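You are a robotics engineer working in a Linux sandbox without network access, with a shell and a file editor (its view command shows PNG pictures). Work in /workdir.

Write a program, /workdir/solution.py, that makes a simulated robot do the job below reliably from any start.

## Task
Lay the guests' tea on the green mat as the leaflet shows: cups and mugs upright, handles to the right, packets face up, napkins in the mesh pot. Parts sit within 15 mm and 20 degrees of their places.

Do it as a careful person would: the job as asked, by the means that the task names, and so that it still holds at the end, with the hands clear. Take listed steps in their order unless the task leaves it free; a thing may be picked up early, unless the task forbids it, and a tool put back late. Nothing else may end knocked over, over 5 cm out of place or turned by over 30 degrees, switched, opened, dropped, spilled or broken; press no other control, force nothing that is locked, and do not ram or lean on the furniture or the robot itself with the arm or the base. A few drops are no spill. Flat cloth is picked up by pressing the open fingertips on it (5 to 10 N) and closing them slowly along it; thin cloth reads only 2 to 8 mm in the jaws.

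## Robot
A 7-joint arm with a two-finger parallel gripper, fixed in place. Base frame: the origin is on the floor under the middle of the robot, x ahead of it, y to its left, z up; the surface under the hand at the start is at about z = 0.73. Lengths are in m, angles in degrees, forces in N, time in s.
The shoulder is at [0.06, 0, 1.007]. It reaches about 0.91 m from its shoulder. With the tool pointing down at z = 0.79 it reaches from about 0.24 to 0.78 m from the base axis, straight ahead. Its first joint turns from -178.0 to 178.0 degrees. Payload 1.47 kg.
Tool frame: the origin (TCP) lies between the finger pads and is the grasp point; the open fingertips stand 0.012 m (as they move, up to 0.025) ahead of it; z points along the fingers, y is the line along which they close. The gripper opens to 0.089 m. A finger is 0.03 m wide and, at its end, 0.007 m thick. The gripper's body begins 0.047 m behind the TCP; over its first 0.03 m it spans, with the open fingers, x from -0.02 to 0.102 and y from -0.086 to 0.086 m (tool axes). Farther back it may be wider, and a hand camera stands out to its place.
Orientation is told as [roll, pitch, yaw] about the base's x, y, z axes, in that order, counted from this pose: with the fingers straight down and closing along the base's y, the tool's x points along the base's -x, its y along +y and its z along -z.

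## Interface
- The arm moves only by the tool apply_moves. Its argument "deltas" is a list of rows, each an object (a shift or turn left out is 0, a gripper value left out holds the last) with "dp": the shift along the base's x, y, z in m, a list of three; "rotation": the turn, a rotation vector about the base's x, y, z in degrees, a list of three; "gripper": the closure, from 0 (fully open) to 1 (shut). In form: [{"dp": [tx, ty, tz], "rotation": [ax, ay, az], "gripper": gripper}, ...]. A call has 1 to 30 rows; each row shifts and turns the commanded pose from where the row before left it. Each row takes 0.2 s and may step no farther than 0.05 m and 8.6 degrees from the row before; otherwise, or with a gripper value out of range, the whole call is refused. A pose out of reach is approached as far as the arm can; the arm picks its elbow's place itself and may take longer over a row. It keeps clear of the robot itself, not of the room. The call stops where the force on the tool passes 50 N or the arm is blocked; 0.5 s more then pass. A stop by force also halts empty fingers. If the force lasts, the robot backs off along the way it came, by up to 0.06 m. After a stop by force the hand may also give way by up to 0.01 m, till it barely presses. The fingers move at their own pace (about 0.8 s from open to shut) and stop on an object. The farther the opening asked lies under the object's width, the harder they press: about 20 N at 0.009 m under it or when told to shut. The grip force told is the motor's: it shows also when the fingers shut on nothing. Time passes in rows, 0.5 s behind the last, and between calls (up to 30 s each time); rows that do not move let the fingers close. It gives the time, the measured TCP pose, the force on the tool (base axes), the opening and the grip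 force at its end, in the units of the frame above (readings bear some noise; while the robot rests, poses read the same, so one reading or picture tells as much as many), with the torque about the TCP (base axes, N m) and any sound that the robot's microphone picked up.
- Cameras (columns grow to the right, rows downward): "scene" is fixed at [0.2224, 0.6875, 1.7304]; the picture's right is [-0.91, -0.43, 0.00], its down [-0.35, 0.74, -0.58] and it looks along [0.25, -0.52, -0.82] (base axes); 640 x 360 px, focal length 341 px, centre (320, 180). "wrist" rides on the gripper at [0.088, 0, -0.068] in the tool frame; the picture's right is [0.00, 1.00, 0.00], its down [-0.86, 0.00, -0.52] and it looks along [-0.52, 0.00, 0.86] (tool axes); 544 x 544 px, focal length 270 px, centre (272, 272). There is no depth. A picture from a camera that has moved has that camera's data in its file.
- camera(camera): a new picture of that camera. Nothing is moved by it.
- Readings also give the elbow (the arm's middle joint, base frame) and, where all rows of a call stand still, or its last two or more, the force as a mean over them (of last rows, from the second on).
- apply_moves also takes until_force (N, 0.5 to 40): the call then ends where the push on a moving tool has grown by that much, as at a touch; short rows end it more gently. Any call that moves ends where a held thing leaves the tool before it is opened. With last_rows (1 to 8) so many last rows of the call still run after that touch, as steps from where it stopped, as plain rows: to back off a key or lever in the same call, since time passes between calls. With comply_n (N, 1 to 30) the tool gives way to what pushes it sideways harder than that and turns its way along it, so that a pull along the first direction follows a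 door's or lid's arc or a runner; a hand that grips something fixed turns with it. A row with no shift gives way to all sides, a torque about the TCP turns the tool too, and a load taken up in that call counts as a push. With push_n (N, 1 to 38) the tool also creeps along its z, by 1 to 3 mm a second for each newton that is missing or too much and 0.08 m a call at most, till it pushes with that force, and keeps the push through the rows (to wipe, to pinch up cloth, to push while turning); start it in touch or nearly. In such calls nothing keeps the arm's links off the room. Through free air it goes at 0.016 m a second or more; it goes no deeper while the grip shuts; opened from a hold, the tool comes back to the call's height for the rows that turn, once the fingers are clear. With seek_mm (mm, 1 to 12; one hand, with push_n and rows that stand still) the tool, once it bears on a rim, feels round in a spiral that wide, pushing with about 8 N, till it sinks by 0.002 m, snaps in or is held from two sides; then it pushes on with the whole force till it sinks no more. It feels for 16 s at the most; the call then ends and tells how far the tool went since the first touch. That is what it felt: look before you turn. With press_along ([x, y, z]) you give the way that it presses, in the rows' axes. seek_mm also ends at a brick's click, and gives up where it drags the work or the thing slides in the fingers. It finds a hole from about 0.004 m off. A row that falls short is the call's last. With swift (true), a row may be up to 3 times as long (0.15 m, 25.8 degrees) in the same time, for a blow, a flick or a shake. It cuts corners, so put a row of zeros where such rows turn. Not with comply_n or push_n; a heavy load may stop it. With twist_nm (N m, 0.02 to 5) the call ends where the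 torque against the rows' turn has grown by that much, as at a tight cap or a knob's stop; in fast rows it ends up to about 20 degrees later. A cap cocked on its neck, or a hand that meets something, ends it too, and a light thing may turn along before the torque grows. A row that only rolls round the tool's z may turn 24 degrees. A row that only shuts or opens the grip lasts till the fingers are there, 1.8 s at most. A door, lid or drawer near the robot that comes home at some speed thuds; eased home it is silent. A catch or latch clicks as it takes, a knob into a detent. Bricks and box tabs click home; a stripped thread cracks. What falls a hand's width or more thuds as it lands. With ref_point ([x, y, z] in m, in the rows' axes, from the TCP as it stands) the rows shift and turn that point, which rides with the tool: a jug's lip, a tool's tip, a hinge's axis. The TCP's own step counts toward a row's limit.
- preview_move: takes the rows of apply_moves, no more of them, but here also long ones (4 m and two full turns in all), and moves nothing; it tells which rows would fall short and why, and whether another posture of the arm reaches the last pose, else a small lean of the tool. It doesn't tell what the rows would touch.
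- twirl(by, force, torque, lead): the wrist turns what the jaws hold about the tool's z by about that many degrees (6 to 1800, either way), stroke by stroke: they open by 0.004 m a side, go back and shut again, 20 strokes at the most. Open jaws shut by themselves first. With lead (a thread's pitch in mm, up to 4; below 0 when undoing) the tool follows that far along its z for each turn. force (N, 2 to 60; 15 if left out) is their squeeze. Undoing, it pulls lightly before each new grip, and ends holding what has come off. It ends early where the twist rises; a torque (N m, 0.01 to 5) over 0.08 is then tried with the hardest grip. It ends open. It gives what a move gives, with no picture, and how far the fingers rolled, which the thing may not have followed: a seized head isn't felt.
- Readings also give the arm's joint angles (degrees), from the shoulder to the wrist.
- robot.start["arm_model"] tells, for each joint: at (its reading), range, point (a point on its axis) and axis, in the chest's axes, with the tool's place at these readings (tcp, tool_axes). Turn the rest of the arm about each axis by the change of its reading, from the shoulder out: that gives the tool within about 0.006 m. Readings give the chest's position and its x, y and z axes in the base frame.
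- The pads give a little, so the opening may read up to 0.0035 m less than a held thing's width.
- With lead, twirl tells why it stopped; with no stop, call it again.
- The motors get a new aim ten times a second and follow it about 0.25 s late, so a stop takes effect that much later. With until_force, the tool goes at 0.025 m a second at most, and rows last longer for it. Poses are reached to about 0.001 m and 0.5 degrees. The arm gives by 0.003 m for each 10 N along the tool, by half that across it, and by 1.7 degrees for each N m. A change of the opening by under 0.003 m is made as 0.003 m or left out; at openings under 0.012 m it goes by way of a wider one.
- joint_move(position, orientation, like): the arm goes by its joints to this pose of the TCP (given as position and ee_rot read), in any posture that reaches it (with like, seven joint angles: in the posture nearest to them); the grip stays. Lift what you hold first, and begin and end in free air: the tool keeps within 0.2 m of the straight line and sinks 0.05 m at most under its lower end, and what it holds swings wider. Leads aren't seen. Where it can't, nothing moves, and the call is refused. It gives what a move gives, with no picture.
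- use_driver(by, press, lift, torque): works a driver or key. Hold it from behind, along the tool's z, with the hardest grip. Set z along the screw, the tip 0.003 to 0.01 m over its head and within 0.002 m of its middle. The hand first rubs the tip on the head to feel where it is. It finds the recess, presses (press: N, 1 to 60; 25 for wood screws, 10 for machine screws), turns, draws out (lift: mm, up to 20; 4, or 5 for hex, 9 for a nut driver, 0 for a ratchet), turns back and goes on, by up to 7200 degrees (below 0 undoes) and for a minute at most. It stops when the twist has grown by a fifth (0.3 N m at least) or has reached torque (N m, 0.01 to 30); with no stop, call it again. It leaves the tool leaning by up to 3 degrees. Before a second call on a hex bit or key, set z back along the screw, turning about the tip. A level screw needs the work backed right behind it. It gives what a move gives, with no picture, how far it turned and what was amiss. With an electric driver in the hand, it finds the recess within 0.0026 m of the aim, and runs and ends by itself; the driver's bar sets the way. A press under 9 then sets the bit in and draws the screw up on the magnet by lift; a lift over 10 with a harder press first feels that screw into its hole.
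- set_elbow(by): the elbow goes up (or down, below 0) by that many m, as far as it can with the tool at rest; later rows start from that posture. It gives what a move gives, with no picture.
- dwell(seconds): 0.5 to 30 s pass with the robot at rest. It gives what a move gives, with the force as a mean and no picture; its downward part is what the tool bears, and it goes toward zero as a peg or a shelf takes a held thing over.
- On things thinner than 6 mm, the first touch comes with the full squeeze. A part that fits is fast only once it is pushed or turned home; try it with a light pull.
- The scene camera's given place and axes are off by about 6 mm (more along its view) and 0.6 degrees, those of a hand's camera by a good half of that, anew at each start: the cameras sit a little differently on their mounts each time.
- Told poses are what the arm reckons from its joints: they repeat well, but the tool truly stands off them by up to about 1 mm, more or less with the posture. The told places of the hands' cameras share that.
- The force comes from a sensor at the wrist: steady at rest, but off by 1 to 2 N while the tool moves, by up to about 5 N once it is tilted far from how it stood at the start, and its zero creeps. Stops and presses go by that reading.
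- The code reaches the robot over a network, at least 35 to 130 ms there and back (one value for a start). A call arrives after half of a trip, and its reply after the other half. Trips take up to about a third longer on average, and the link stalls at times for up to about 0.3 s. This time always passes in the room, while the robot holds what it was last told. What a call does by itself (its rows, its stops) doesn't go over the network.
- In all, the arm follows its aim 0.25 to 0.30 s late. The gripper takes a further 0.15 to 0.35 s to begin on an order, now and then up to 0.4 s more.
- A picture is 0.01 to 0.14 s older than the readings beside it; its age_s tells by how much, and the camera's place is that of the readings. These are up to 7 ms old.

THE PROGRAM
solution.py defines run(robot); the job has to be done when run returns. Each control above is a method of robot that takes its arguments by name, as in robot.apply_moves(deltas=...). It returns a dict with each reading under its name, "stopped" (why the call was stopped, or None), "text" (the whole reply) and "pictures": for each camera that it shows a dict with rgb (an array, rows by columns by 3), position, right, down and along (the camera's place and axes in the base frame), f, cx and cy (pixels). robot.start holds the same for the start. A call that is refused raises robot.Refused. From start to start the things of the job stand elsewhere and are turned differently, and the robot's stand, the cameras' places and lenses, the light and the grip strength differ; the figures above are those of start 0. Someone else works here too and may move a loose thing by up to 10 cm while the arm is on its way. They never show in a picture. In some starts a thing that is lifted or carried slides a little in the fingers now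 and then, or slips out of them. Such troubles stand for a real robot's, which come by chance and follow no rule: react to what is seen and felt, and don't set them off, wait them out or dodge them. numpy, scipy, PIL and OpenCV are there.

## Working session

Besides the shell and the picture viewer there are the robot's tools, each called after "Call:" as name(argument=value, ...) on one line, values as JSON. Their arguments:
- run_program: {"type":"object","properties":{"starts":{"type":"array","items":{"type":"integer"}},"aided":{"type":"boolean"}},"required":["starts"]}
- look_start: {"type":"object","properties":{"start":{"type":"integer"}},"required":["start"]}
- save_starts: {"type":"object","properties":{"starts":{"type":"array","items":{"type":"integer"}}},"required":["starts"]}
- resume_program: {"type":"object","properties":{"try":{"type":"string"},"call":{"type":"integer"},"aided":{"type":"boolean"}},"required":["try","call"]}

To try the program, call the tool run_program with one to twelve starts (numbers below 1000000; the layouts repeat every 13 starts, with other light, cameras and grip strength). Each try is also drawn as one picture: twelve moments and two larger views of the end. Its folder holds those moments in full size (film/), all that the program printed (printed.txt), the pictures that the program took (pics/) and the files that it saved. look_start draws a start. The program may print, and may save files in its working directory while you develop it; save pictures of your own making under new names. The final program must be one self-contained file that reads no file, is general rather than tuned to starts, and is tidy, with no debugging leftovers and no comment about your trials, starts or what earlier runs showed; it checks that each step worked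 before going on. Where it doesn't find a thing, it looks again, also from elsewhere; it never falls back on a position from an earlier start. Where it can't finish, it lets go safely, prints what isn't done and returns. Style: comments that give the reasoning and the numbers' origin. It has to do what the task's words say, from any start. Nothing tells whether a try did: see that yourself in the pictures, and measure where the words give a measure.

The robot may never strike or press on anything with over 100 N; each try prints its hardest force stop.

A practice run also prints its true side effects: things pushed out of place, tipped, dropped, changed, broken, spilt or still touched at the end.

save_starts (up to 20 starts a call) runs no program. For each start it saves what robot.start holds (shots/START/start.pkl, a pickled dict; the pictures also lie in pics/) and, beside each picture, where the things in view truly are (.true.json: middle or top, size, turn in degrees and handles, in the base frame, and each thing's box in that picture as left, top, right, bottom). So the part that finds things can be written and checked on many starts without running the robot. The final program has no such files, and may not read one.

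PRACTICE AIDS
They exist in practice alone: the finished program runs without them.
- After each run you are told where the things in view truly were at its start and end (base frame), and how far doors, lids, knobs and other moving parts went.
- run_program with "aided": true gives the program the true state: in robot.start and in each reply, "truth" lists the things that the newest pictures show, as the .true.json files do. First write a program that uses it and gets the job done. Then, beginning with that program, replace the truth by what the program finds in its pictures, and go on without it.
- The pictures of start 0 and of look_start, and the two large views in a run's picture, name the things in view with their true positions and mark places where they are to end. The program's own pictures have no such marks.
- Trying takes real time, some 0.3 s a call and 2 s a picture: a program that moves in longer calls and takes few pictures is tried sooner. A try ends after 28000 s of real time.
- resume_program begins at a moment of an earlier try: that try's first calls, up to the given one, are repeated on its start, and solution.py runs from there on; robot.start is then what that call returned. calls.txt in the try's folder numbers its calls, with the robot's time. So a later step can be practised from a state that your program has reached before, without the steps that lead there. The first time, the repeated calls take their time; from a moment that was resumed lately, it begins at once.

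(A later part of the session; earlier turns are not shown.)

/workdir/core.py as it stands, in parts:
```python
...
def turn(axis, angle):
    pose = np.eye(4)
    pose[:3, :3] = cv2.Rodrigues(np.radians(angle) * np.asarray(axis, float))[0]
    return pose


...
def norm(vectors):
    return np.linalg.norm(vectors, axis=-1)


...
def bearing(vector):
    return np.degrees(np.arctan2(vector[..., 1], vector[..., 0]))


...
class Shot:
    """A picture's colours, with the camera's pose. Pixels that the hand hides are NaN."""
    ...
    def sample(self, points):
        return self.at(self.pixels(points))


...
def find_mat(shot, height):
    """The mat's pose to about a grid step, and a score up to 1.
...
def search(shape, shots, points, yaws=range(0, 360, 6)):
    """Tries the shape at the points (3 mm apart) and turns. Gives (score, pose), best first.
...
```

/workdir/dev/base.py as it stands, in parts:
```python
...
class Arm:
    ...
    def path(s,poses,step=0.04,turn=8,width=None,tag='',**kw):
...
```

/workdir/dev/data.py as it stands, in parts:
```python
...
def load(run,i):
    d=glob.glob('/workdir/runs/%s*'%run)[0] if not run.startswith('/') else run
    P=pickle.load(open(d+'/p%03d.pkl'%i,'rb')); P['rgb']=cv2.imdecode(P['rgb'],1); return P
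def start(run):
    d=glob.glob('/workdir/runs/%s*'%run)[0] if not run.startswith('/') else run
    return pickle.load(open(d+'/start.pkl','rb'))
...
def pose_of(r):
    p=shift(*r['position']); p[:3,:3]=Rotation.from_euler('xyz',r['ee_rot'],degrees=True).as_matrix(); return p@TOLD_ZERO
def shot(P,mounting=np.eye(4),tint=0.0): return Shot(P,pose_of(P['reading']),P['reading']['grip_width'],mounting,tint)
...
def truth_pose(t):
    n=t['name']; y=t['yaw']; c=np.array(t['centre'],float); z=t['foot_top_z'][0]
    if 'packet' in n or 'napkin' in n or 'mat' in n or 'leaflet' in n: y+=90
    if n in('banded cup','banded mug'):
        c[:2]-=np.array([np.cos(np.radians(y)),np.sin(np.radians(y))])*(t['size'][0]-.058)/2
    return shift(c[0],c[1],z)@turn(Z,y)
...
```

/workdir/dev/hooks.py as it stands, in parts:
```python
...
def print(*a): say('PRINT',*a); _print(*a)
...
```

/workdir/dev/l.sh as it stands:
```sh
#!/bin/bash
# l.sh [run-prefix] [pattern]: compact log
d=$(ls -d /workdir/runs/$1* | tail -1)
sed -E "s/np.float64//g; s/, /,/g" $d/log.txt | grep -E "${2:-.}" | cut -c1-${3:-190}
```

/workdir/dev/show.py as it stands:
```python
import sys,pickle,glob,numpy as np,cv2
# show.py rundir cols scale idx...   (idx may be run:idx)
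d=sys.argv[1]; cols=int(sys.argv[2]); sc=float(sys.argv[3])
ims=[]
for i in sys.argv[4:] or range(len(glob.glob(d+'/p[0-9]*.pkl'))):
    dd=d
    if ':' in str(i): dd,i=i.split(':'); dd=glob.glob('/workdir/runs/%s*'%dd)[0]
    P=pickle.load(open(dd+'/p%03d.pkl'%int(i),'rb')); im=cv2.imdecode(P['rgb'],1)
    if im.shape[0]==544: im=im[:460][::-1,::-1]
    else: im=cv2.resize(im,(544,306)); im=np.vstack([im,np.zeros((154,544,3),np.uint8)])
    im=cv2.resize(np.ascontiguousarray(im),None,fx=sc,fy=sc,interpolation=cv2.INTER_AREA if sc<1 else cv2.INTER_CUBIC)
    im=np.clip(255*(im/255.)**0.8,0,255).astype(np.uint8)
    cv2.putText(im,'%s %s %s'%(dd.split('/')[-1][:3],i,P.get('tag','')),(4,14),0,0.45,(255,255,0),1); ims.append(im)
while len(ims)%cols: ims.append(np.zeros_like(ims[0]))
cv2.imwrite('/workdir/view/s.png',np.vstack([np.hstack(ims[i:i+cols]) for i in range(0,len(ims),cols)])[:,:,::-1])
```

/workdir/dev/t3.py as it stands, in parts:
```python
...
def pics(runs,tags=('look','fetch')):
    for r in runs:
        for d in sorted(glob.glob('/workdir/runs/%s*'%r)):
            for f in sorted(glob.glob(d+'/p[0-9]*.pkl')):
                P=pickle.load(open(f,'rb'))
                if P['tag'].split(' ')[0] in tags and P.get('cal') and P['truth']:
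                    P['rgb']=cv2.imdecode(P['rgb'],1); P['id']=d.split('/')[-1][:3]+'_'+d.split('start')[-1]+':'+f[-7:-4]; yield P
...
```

View /workdir/view/s.png

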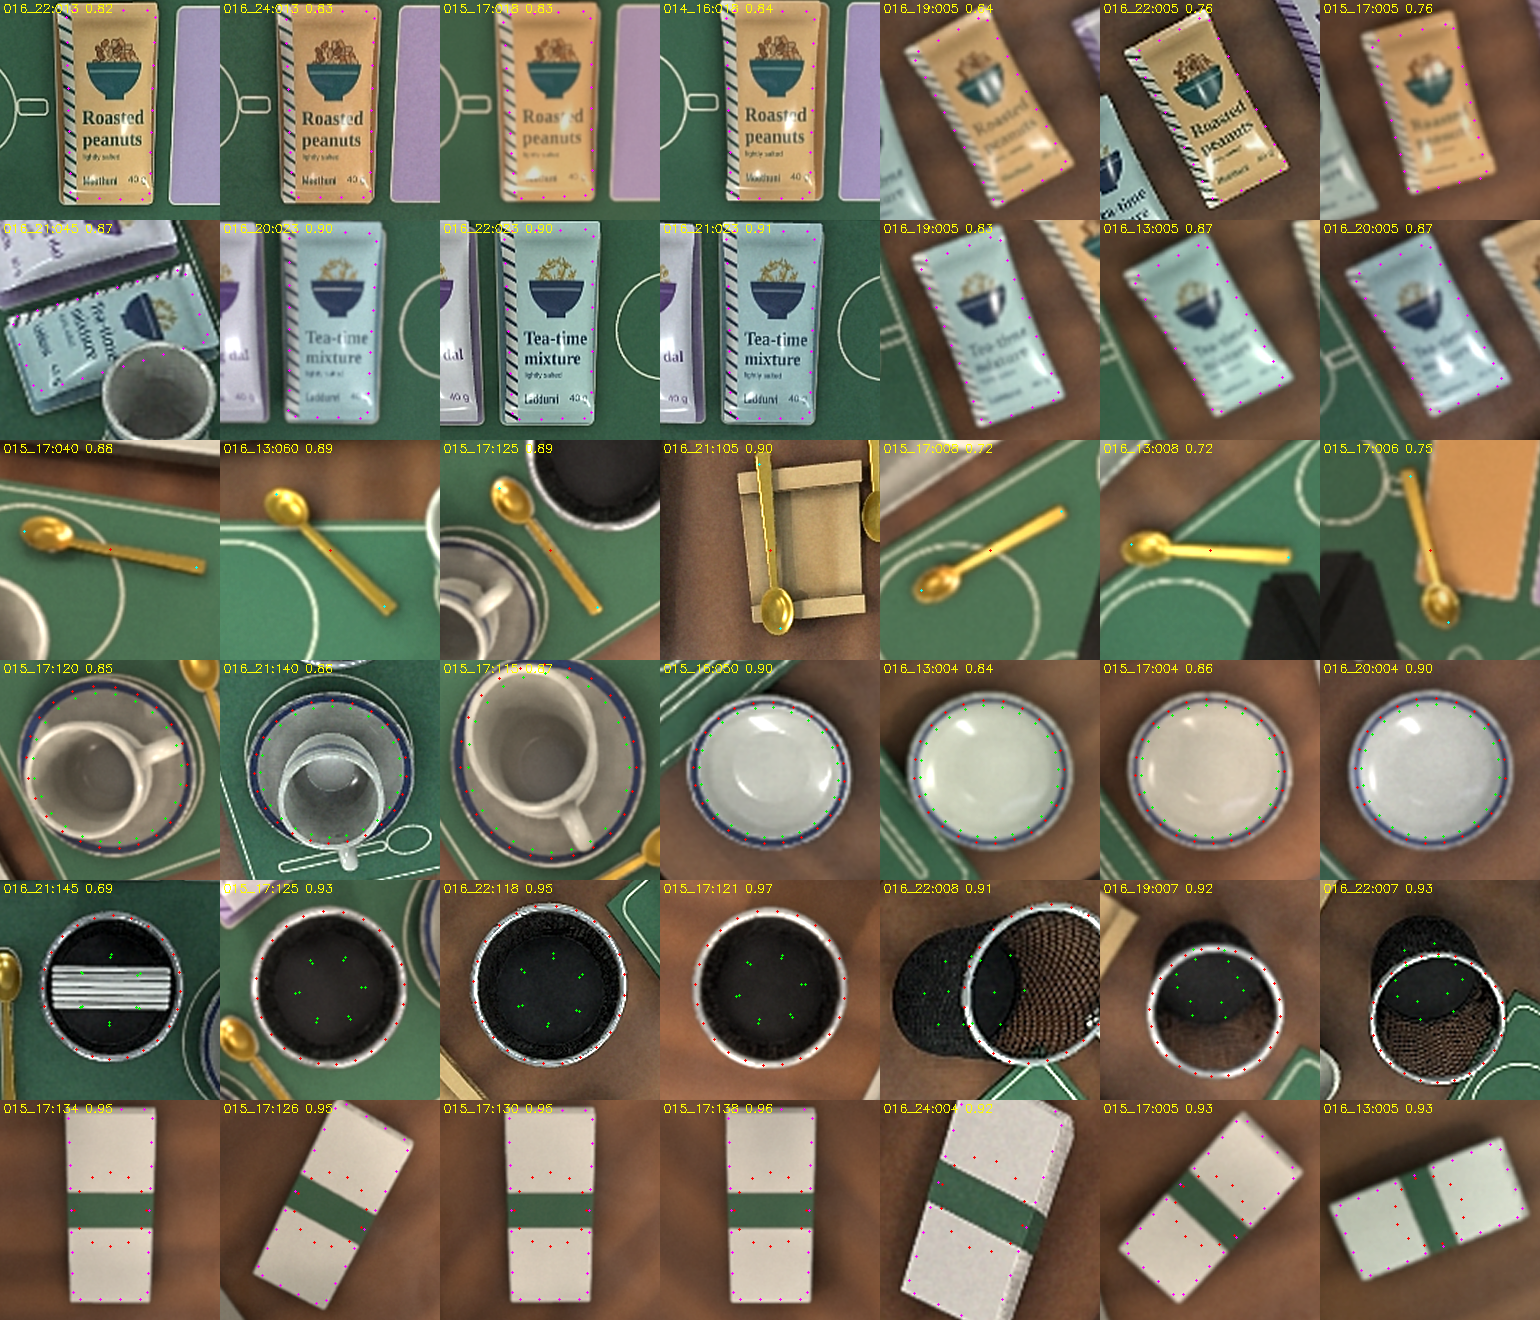

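```bash
cd /workdir && dev/l.sh 016_start19 . 170 | sed -n '10,36p'; dev/l.sh 016_start21 'spoon' 150 | sed -n '1,60p' | grep -v 'pic' | tail -22 | head -14; python3 dev/show.py runs/016_start21 4 0.7 116 117 118 119 120 129 130 131
```

```text
  #10 apply n8 t18 p[0.4549,0.1522,0.8929] F[0.1,-0.9,0.4] w0.0887/0 q[-6,-9,36,143,-35,40,98]  
  #11 set_e n0 t20 p[0.4547,0.1522,0.8929] F[-0.1,-0.8,0.3] w0.0887/0 q[-5,-9,36,143,-35,40,98]  
  #12 apply n8 t22 p[0.4743,0.2195,0.8701] F[0.1,0.0,-0.3] w0.0887/0 q[11,28,38,105,-47,87,148]  
  #13 set_e n0 t23 p[0.4746,0.2192,0.8701] F[0.1,-0.8,-0.9] w0.0887/0 q[19,26,28,106,-43,84,146]  
  #14 pic 3 survey
  #15 apply n9 t26 p[0.4745,0.2194,1.0441] F[0.2,-0.6,-0.9] w0.0887/0 q[21,16,29,91,-38,103,131]  
  #16 set_e n0 t27 p[0.4748,0.2194,1.0445] F[0.4,-0.3,-0.4] w0.0887/0 q[21,16,28,91,-38,103,131]  
  #17 apply n12 t30 p[0.5139,0.1122,1.0442] F[0.3,0.0,-0.2] w0.0887/0 q[6,8,23,97,-28,92,97]  
  #18 set_e n0 t31 p[0.5139,0.1126,1.0443] F[0.1,0.3,-0.4] w0.0887/0 q[6,8,23,97,-28,92,97]  
  #19 apply n12 t34 p[0.5279,-0.0111,1.0445] F[-0.3,-0.3,-0.3] w0.0887/0 q[-6,0,13,105,-17,79,62]  
  #20 apply n11 t37 p[0.5139,-0.13,1.0444] F[0.2,0.3,0.2] w0.0887/0 q[-14,-7,2,114,-8,67,30]  
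  #21 apply n11 t40 p[0.4714,-0.2414,1.0444] F[-0.1,-0.1,0.0] w0.0887/0 q[-20,-13,-10,123,-3,54,3]  
  #22 pic 4 survey
  #23 apply n1 t41 p[0.4714,-0.2415,1.0444] F[0.0,0.0,-0.1] w0.0887/0 q[-20,-13,-10,123,-3,54,3]  
  #24 apply n8 t43 p[0.6061,-0.2484,1.0387] F[-0.3,-0.4,0.4] w0.0887/0 q[-17,8,-8,103,0,48,1]  
  #25 apply n7 t45 p[0.7156,-0.2326,1.0337] F[0.1,-0.6,0.1] w0.0887/0 q[-19,24,-1,83,1,46,0]  
  #26 pic 5 survey
  #27 apply n1 t46 p[0.7157,-0.2333,1.044] F[-0.1,-0.8,0.1] w0.0887/0 q[-19,24,-1,82,1,48,0]  
  #28 apply n9 t49 p[0.7468,-0.0781,1.0443] F[-0.3,-0.9,0.1] w0.0887/0 q[-9,27,3,75,-2,56,2]  
  #29 apply n9 t51 p[0.7402,0.0799,1.0437] F[-0.1,-0.4,0.1] w0.0887/0 q[2,30,8,69,-5,65,3]  
  #30 pic 6 survey
  #31 apply n1 t52 p[0.7403,0.0794,1.0437] F[0.0,-0.3,0.1] w0.0887/0 q[2,30,8,69,-5,65,3]  
  #32 apply n10 t55 p[0.7616,0.2446,1.0389] F[0.0,-0.8,-0.2] w0.0887/0 q[14,42,11,52,-8,65,3]  
  #33 apply n10 t58 p[0.722,0.4225,1.0338] F[-0.4,-0.6,0.3] w0.0887/0 q[28,54,12,36,-11,64,4]  
  #34 pic 7 survey
  #35 apply n1 t59 p[0.7222,0.4224,1.0437] F[-0.4,-0.6,-0.5] w0.0887/0 q[29,57,12,29,-11,69,3]  
Traceback (most recent call last):
PRINT spoon: it is no longer where it was; looking again
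LOOK spoon 0 (0.199 0.370 -0.004 -79) ERR [ 0.3 -0.5] dyaw -0 tilt 0 foot 0.730
FETCH spoon [-0.035 -0.005  0.028] yaw 135 lean 15
PRINT spoon: it is no longer where it was; looking again
LOOK spoon 0 (0.199 0.369 -0.004 -79) ERR [ 0.7 -1.2] dyaw 0 tilt 0 foot 0.730
FETCH spoon [-0.035 -0.005  0.028] yaw 135 lean 15
PRINT spoon: it is no longer where it was; looking again
LOOK spoon 0 (0.199 0.371 -0.004 -80) ERR [0.1 0.2] dyaw -0 tilt 0 foot 0.730
FETCH spoon [-0.035 -0.005  0.028] yaw 135 lean 15
PRINT spoon: it is no longer where it was; looking again
LOOK spoon 0 (0.200 0.371 -0.004 -78) ERR [1.1 0.9] dyaw 1 tilt 0 foot 0.730
FETCH spoon [-0.035 -0.005  0.028] yaw 135 lean 15
PRINT spoon: it is no longer where it was; looking again
LOOK spoon 0 (0.198 0.371 -0.004 -80) ERR [-0.2  0.6] dyaw -0 tilt 0 foot 0.730
```

View /workdir/view/s.png

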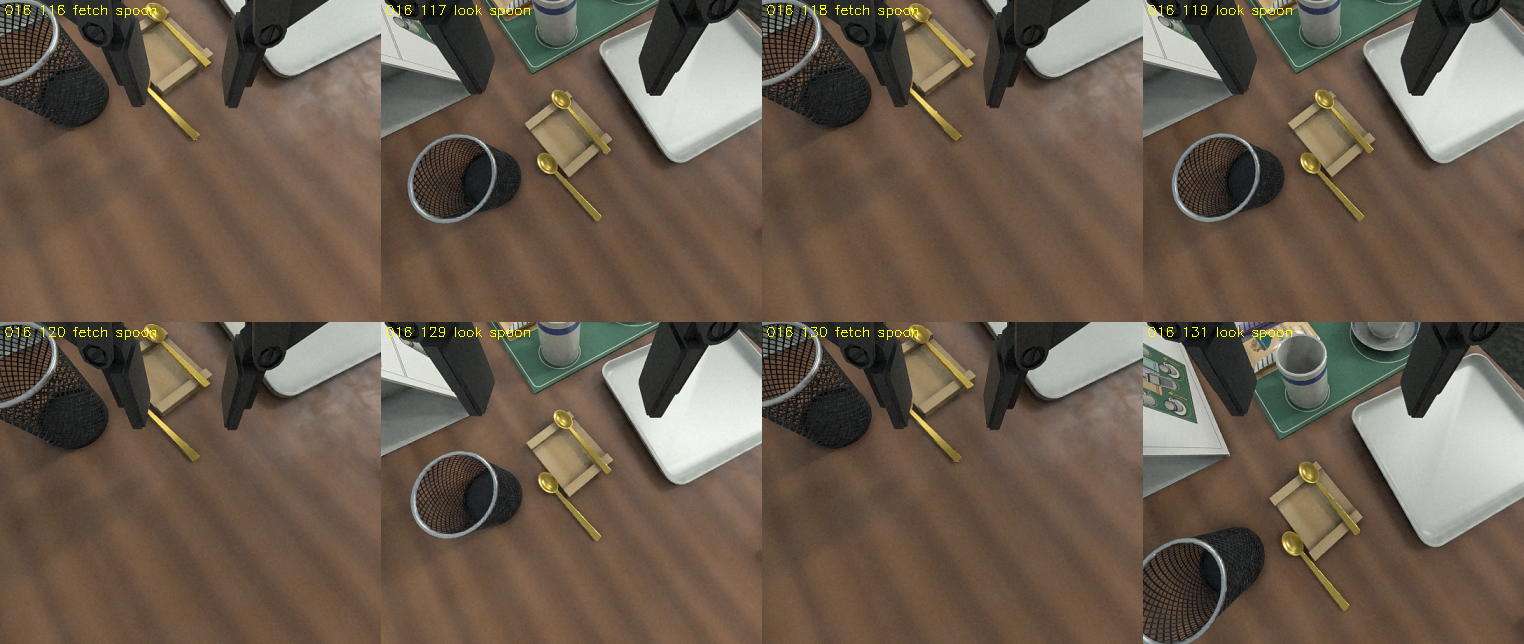

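```bash
cd /workdir && dev/l.sh 016_start21 'FOUND spoon|FOUND pot'; dev/l.sh 016_start21 . 175 | sed -n '/pic 105 look/,/pic 110 /p' | cut -c1-150; python3 dev/show.py runs/016_start21 4 0.7 105 106 107 108 109 110 111 112
```

```text
FOUND spoon ('(0.140 0.308 -0.004 -85)',0)
FOUND spoon ('(0.146 0.321 -0.004 -81)',0)
FOUND pot ('(0.274 0.310 -0.004 -0)',0)
  #635 pic 105 look spoon
  finds [(0.91,0,'(0.205 0.371 -0.004 -81)')]
  #636 apply n8 t1100 p[0.6623,0.3623,0.8942] F[-0.2,0.5,-0.2] w0.0888/0 q[21,46,9,65,9,62,-66]  
  #637 apply n7 t1102 p[0.6816,0.3903,0.8938] F[-0.2,0.7,-0.2] w0.0888/0 q[24,57,9,46,7,69,-64]  
  #638 pic 106 look spoon
  finds [(0.93,0,'(0.204 0.371 -0.004 -83)'),(0.9,0,'(0.140 0.309 -0.004 -83)')]
LOOK spoon 0 (0.204 0.371 -0.004 -83) ERR [-0.9  0.7] dyaw -1 tilt 0 foot 0.730
FETCH spoon [-0.028 -0.003  0.029] yaw -15 lean 30
  #639 apply n1 g t1106 p[0.6817,0.3902,0.894] F[-0.2,0.7,-0.2] w0.0473/0 q[24,57,9,47,7,69,-64]  
  #640 apply n12 t1110 p[0.6785,0.4265,0.877] F[0.0,0.7,-0.1] w0.0473/0 q[28,58,3,49,17,63,-7]  
  #641 apply n12 t1113 p[0.6751,0.4593,0.8578] F[0.2,0.1,-0.5] w0.0473/0 q[34,60,-4,50,29,58,56]  
  #642 apply n12 t1116 p[0.6719,0.4844,0.8402] F[-0.1,0.7,-0.3] w0.0473/0 q[38,62,-9,52,39,52,112]  
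  #643 pic 107 fetch spoon
  #644 apply n4 u t1119 p[0.6723,0.4847,0.7786] F[-0.3,0.6,0.0] w0.0473/0 q[38,68,-11,51,44,48,108]  
  #645 apply n12 u t1122 p[0.6727,0.4845,0.7576] F[0.1,0.6,0.3] w0.0473/0 q[38,70,-10,50,44,47,107] stopped in row 12: the force on the tool changed b
  #646 apply n1 t1123 p[0.6725,0.4846,0.7597] F[0.1,0.5,-0.2] w0.0473/0 q[38,70,-10,50,44,47,107]  
  #647 pic 108 at spoon
  #648 apply n1 g t1125 p[0.6732,0.4843,0.7624] F[-0.6,0.6,0.8] w0.0000/22 q[38,70,-10,50,44,47,108] stopped in row 1: the held thing left the tool; t
  #649 apply n1 g t1127 p[0.6737,0.4841,0.7623] F[-0.1,0.4,-0.3] w0.0481/0 q[38,70,-10,50,44,47,108]  
  #650 apply n4 t1128 p[0.6735,0.485,0.8424] F[0.2,1.0,-0.5] w0.0481/0 q[39,62,-12,51,41,53,112]  
PRINT spoon: the jaws did not close on it; looking again
  #651 apply n1 g t1130 p[0.6733,0.484,0.8422] F[-0.1,0.6,-0.3] w0.0888/0 q[39,62,-12,51,41,53,112]  
  #652 apply n10 t1133 p[0.6296,0.4905,0.8673] F[-0.1,0.7,-0.1] w0.0888/0 q[46,60,-16,47,22,64,86]  
  #653 set_e n0 t1134 p[0.6297,0.4905,0.8675] F[-0.2,0.6,0.1] w0.0888/0 q[46,60,-16,47,22,64,86]  
  #654 apply n10 t1137 p[0.6171,0.4772,0.8928] F[-0.3,0.5,-0.2] w0.0888/0 q[53,58,-20,46,4,70,60]  
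  #655 set_e n0 t1138 p[0.617,0.4773,0.8925] F[-0.3,0.6,-0.2] w0.0888/0 q[53,58,-20,46,4,70,60]  
  #656 pic 109 look spoon
  finds [(0.94,0,'(0.199 0.369 -0.004 -79)'),(0.89,0,'(0.138 0.307 -0.004 -83)')]
LOOK spoon 0 (0.199 0.369 -0.004 -79) ERR [ 0.1 -1.1] dyaw -0 tilt 0 foot 0.730
FETCH spoon [-0.035 -0.005  0.028] yaw 135 lean 15
  #657 apply n1 g t1142 p[0.617,0.4773,0.8926] F[-0.2,0.5,-0.2] w0.0475/0 q[53,58,-20,46,4,70,60]  
  #658 apply n11 t1144 p[0.638,0.4883,0.8622] F[-0.7,0.5,-0.2] w0.0475/0 q[44,63,-8,41,4,66,18]  
  #659 apply n10 t1147 p[0.6631,0.4889,0.8354] F[-0.2,0.6,-0.2] w0.0475/0 q[37,68,2,36,4,62,-20]  
  #660 pic 110 fetch spoon
```

View /workdir/view/s.png

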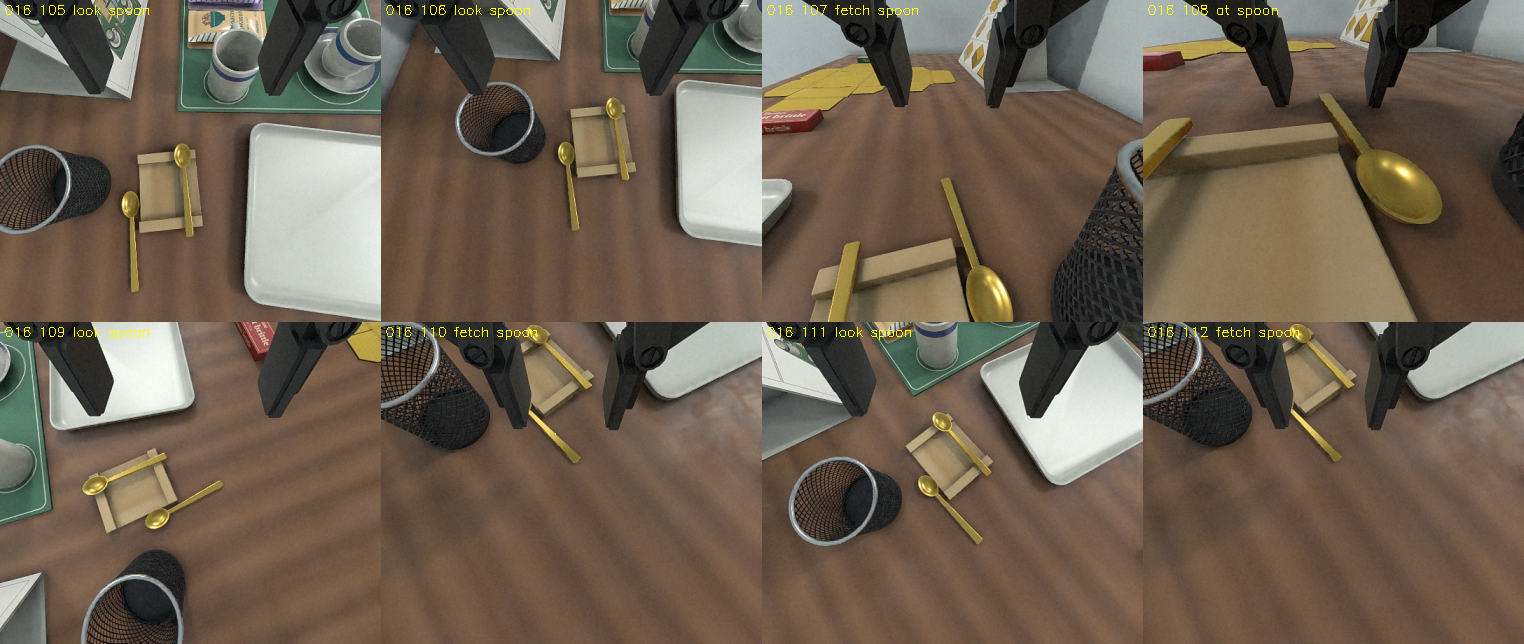

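```bash
cd /workdir && cat > dev/t8.py <<'E'
# landing errors by kind, in the frame of the hand: t8.py RUN..
import sys,glob,re,numpy as np
R={}
for r in sys.argv[1:]:
  for d in sorted(glob.glob('/workdir/runs/%s*'%r)):
    f=t=None;n=0
    for l in open(d+'/log.txt'):
        if l.startswith('FETCH'): f=(l.split(' [')[0][6:],np.array(re.search(r'\[(.*)\]',l)[1].split(),float),float(l.split('yaw ')[1].split()[0]),l.split()[-1]); t=None;n=0
        elif l.startswith('DELIVER'): t=np.array(re.search(r'\((.*)\)',l)[1].split(),float); n+=1
        elif l.startswith('PRINT'): t=None
        elif l.startswith('LOOK') and t is not None and n==1 and l[5:].startswith(f[0]):
            p=np.array(re.search(r'\((.*?)\)',l)[1].split(),float); a=np.radians(t[3])+(np.arctan2(f[1][1],f[1][0]) if f[0]=='saucer' else 0); e=1e3*(p-t)[:2]
            R.setdefault(f[0][-6:],[]).append((e@[np.cos(a),np.sin(a)],e@[-np.sin(a),np.cos(a)])); t=None
np.set_printoptions(precision=1,suppress=True,linewidth=200)
for k,v in R.items(): v=np.array(v); print(k,len(v),'median',np.median(v,0),'max',abs(v).max(0), v[:,0] if k=='saucer' else '')
E
python3 dev/t8.py 015 016; python3 - <<'E'
import sys; sys.path.insert(0,'dev')
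from data import *
for r in ('015_start17','016_start22','016_start19'):
    print(find_mat(Shot(start(r)['pictures']['scene']),.734)[0],[round(find_mat(shot(load(r,i)),.734)[0],2) for i in (0,4,5,7)])
E
```

```text
spoon 22 median [-0.  -0.9] max [4. 7.] 
packet 21 median [0. 0.] max [1. 4.] 
mug 28 median [-0.2  0. ] max [2.6 2. ] 
saucer 18 median [ 4.3 -0.7] max [6.8 2.5] [ 3.9  4.5 -1.   4.   4.8  6.6  3.2  6.8  4.1  4.1  5.1  4.   4.8  1.   6.3  5.5  3.9  5.8]
cup 14 median [ 1.  -0.5] max [4. 2.] 
pot 7 median [-0.  -0.9] max [1.  1.4] 
apkins 13 median [-5. -0.] max [10.   1.4] 
0.89092094 [np.float32(0.8), np.float32(0.49), np.float32(0.29), np.float32(0.15)]
0.90831816 [np.float32(0.93), np.float32(0.54), np.float32(0.23), np.float32(0.18)]
0.9115537 [np.float32(0.89), np.float32(0.57), np.float32(0.18), np.float32(0.13)]
```

```bash
cd /workdir && cat > /tmp/band.py <<'E'
import sys; sys.path.insert(0,'/workdir/dev')
from t3 import *
np.set_printoptions(precision=2,suppress=True,linewidth=220)
R={}
for P in pics(['015','016'],('at','fetch')):
    name=P['tag'].split(' ',1)[1]
    if name not in('cup','mug'): continue
    mat,mo,ti=P['cal']; s=shot(P,mo,ti); H=pose_of(P['reading'])
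    t=min([t for t in P['truth'] if t['name']=='banded '+name],key=lambda t:norm(np.array(t['centre'])-H[:3,3]))
    if t['tilt']>3 or P['tag'][:2]!='at': continue
    p=truth_pose(t); a=bearing(s.pose[:3,3]-p[:3,3])+25; d=np.arange(0,.024,.001); top=t['foot_top_z'][1]
    pts=np.array([[*(p[:2,3]+.029*turn(Z,a)[:2,0]),top-x] for x in d]); R.setdefault(name,[]).append(s.sample(pts[None])[0])
for k,v in R.items():
    v=np.array(v); print(k,len(v)); print(np.nanmedian(v,0).T); c=v[:,10:13].reshape(-1,3); print(np.nanpercentile(c,[2,50,98],axis=0))
E
python3 /tmp/band.py
```

```text
mug 15
[[-0.6  -0.61 -0.61 -0.6  -0.58 -0.7  -1.22 -1.43 -1.48 -1.46 -1.46 -1.46 -1.47 -1.49 -1.08 -0.74 -0.64 -0.61 -0.61 -0.6  -0.61 -0.61 -0.61 -0.61]
 [ 0.01  0.    0.    0.    0.01 -0.02 -0.14 -0.3  -0.28 -0.37 -0.36 -0.35 -0.39 -0.41 -0.12 -0.02 -0.02 -0.02 -0.01 -0.01 -0.01 -0.02 -0.02 -0.01]
 [ 0.06  0.06  0.07  0.06  0.05  0.02 -0.35 -0.5  -0.5  -0.51 -0.51 -0.54 -0.5  -0.46 -0.23  0.01  0.06  0.07  0.07  0.07  0.07  0.07  0.07  0.07]]
[[-1.78 -0.69 -0.6 ]
 [-1.47 -0.39 -0.51]
 [-1.09 -0.03 -0.44]]
cup 16
[[-0.82 -0.83 -0.84 -0.84 -0.94 -1.46 -1.61 -1.63 -1.68 -1.66 -1.6  -1.07 -0.92 -0.86 -0.86 -0.9  -0.91 -0.93 -0.94 -0.94 -0.96 -0.99 -0.99 -0.99]
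 [ 0.03  0.03  0.03  0.03  0.03  0.   -0.08 -0.12 -0.13 -0.1  -0.05  0.01  0.03  0.04  0.04  0.04  0.04  0.04  0.04  0.04  0.05  0.05  0.05  0.06]
 [ 0.05  0.05  0.05  0.04 -0.03 -0.35 -0.53 -0.55 -0.57 -0.56 -0.47 -0.18  0.02  0.05  0.05  0.06  0.06  0.06  0.06  0.06  0.06  0.06  0.06  0.07]]
[[-1.78 -0.27 -0.58]
 [-1.06  0.   -0.24]
 [-0.29  0.07  0.07]]
```

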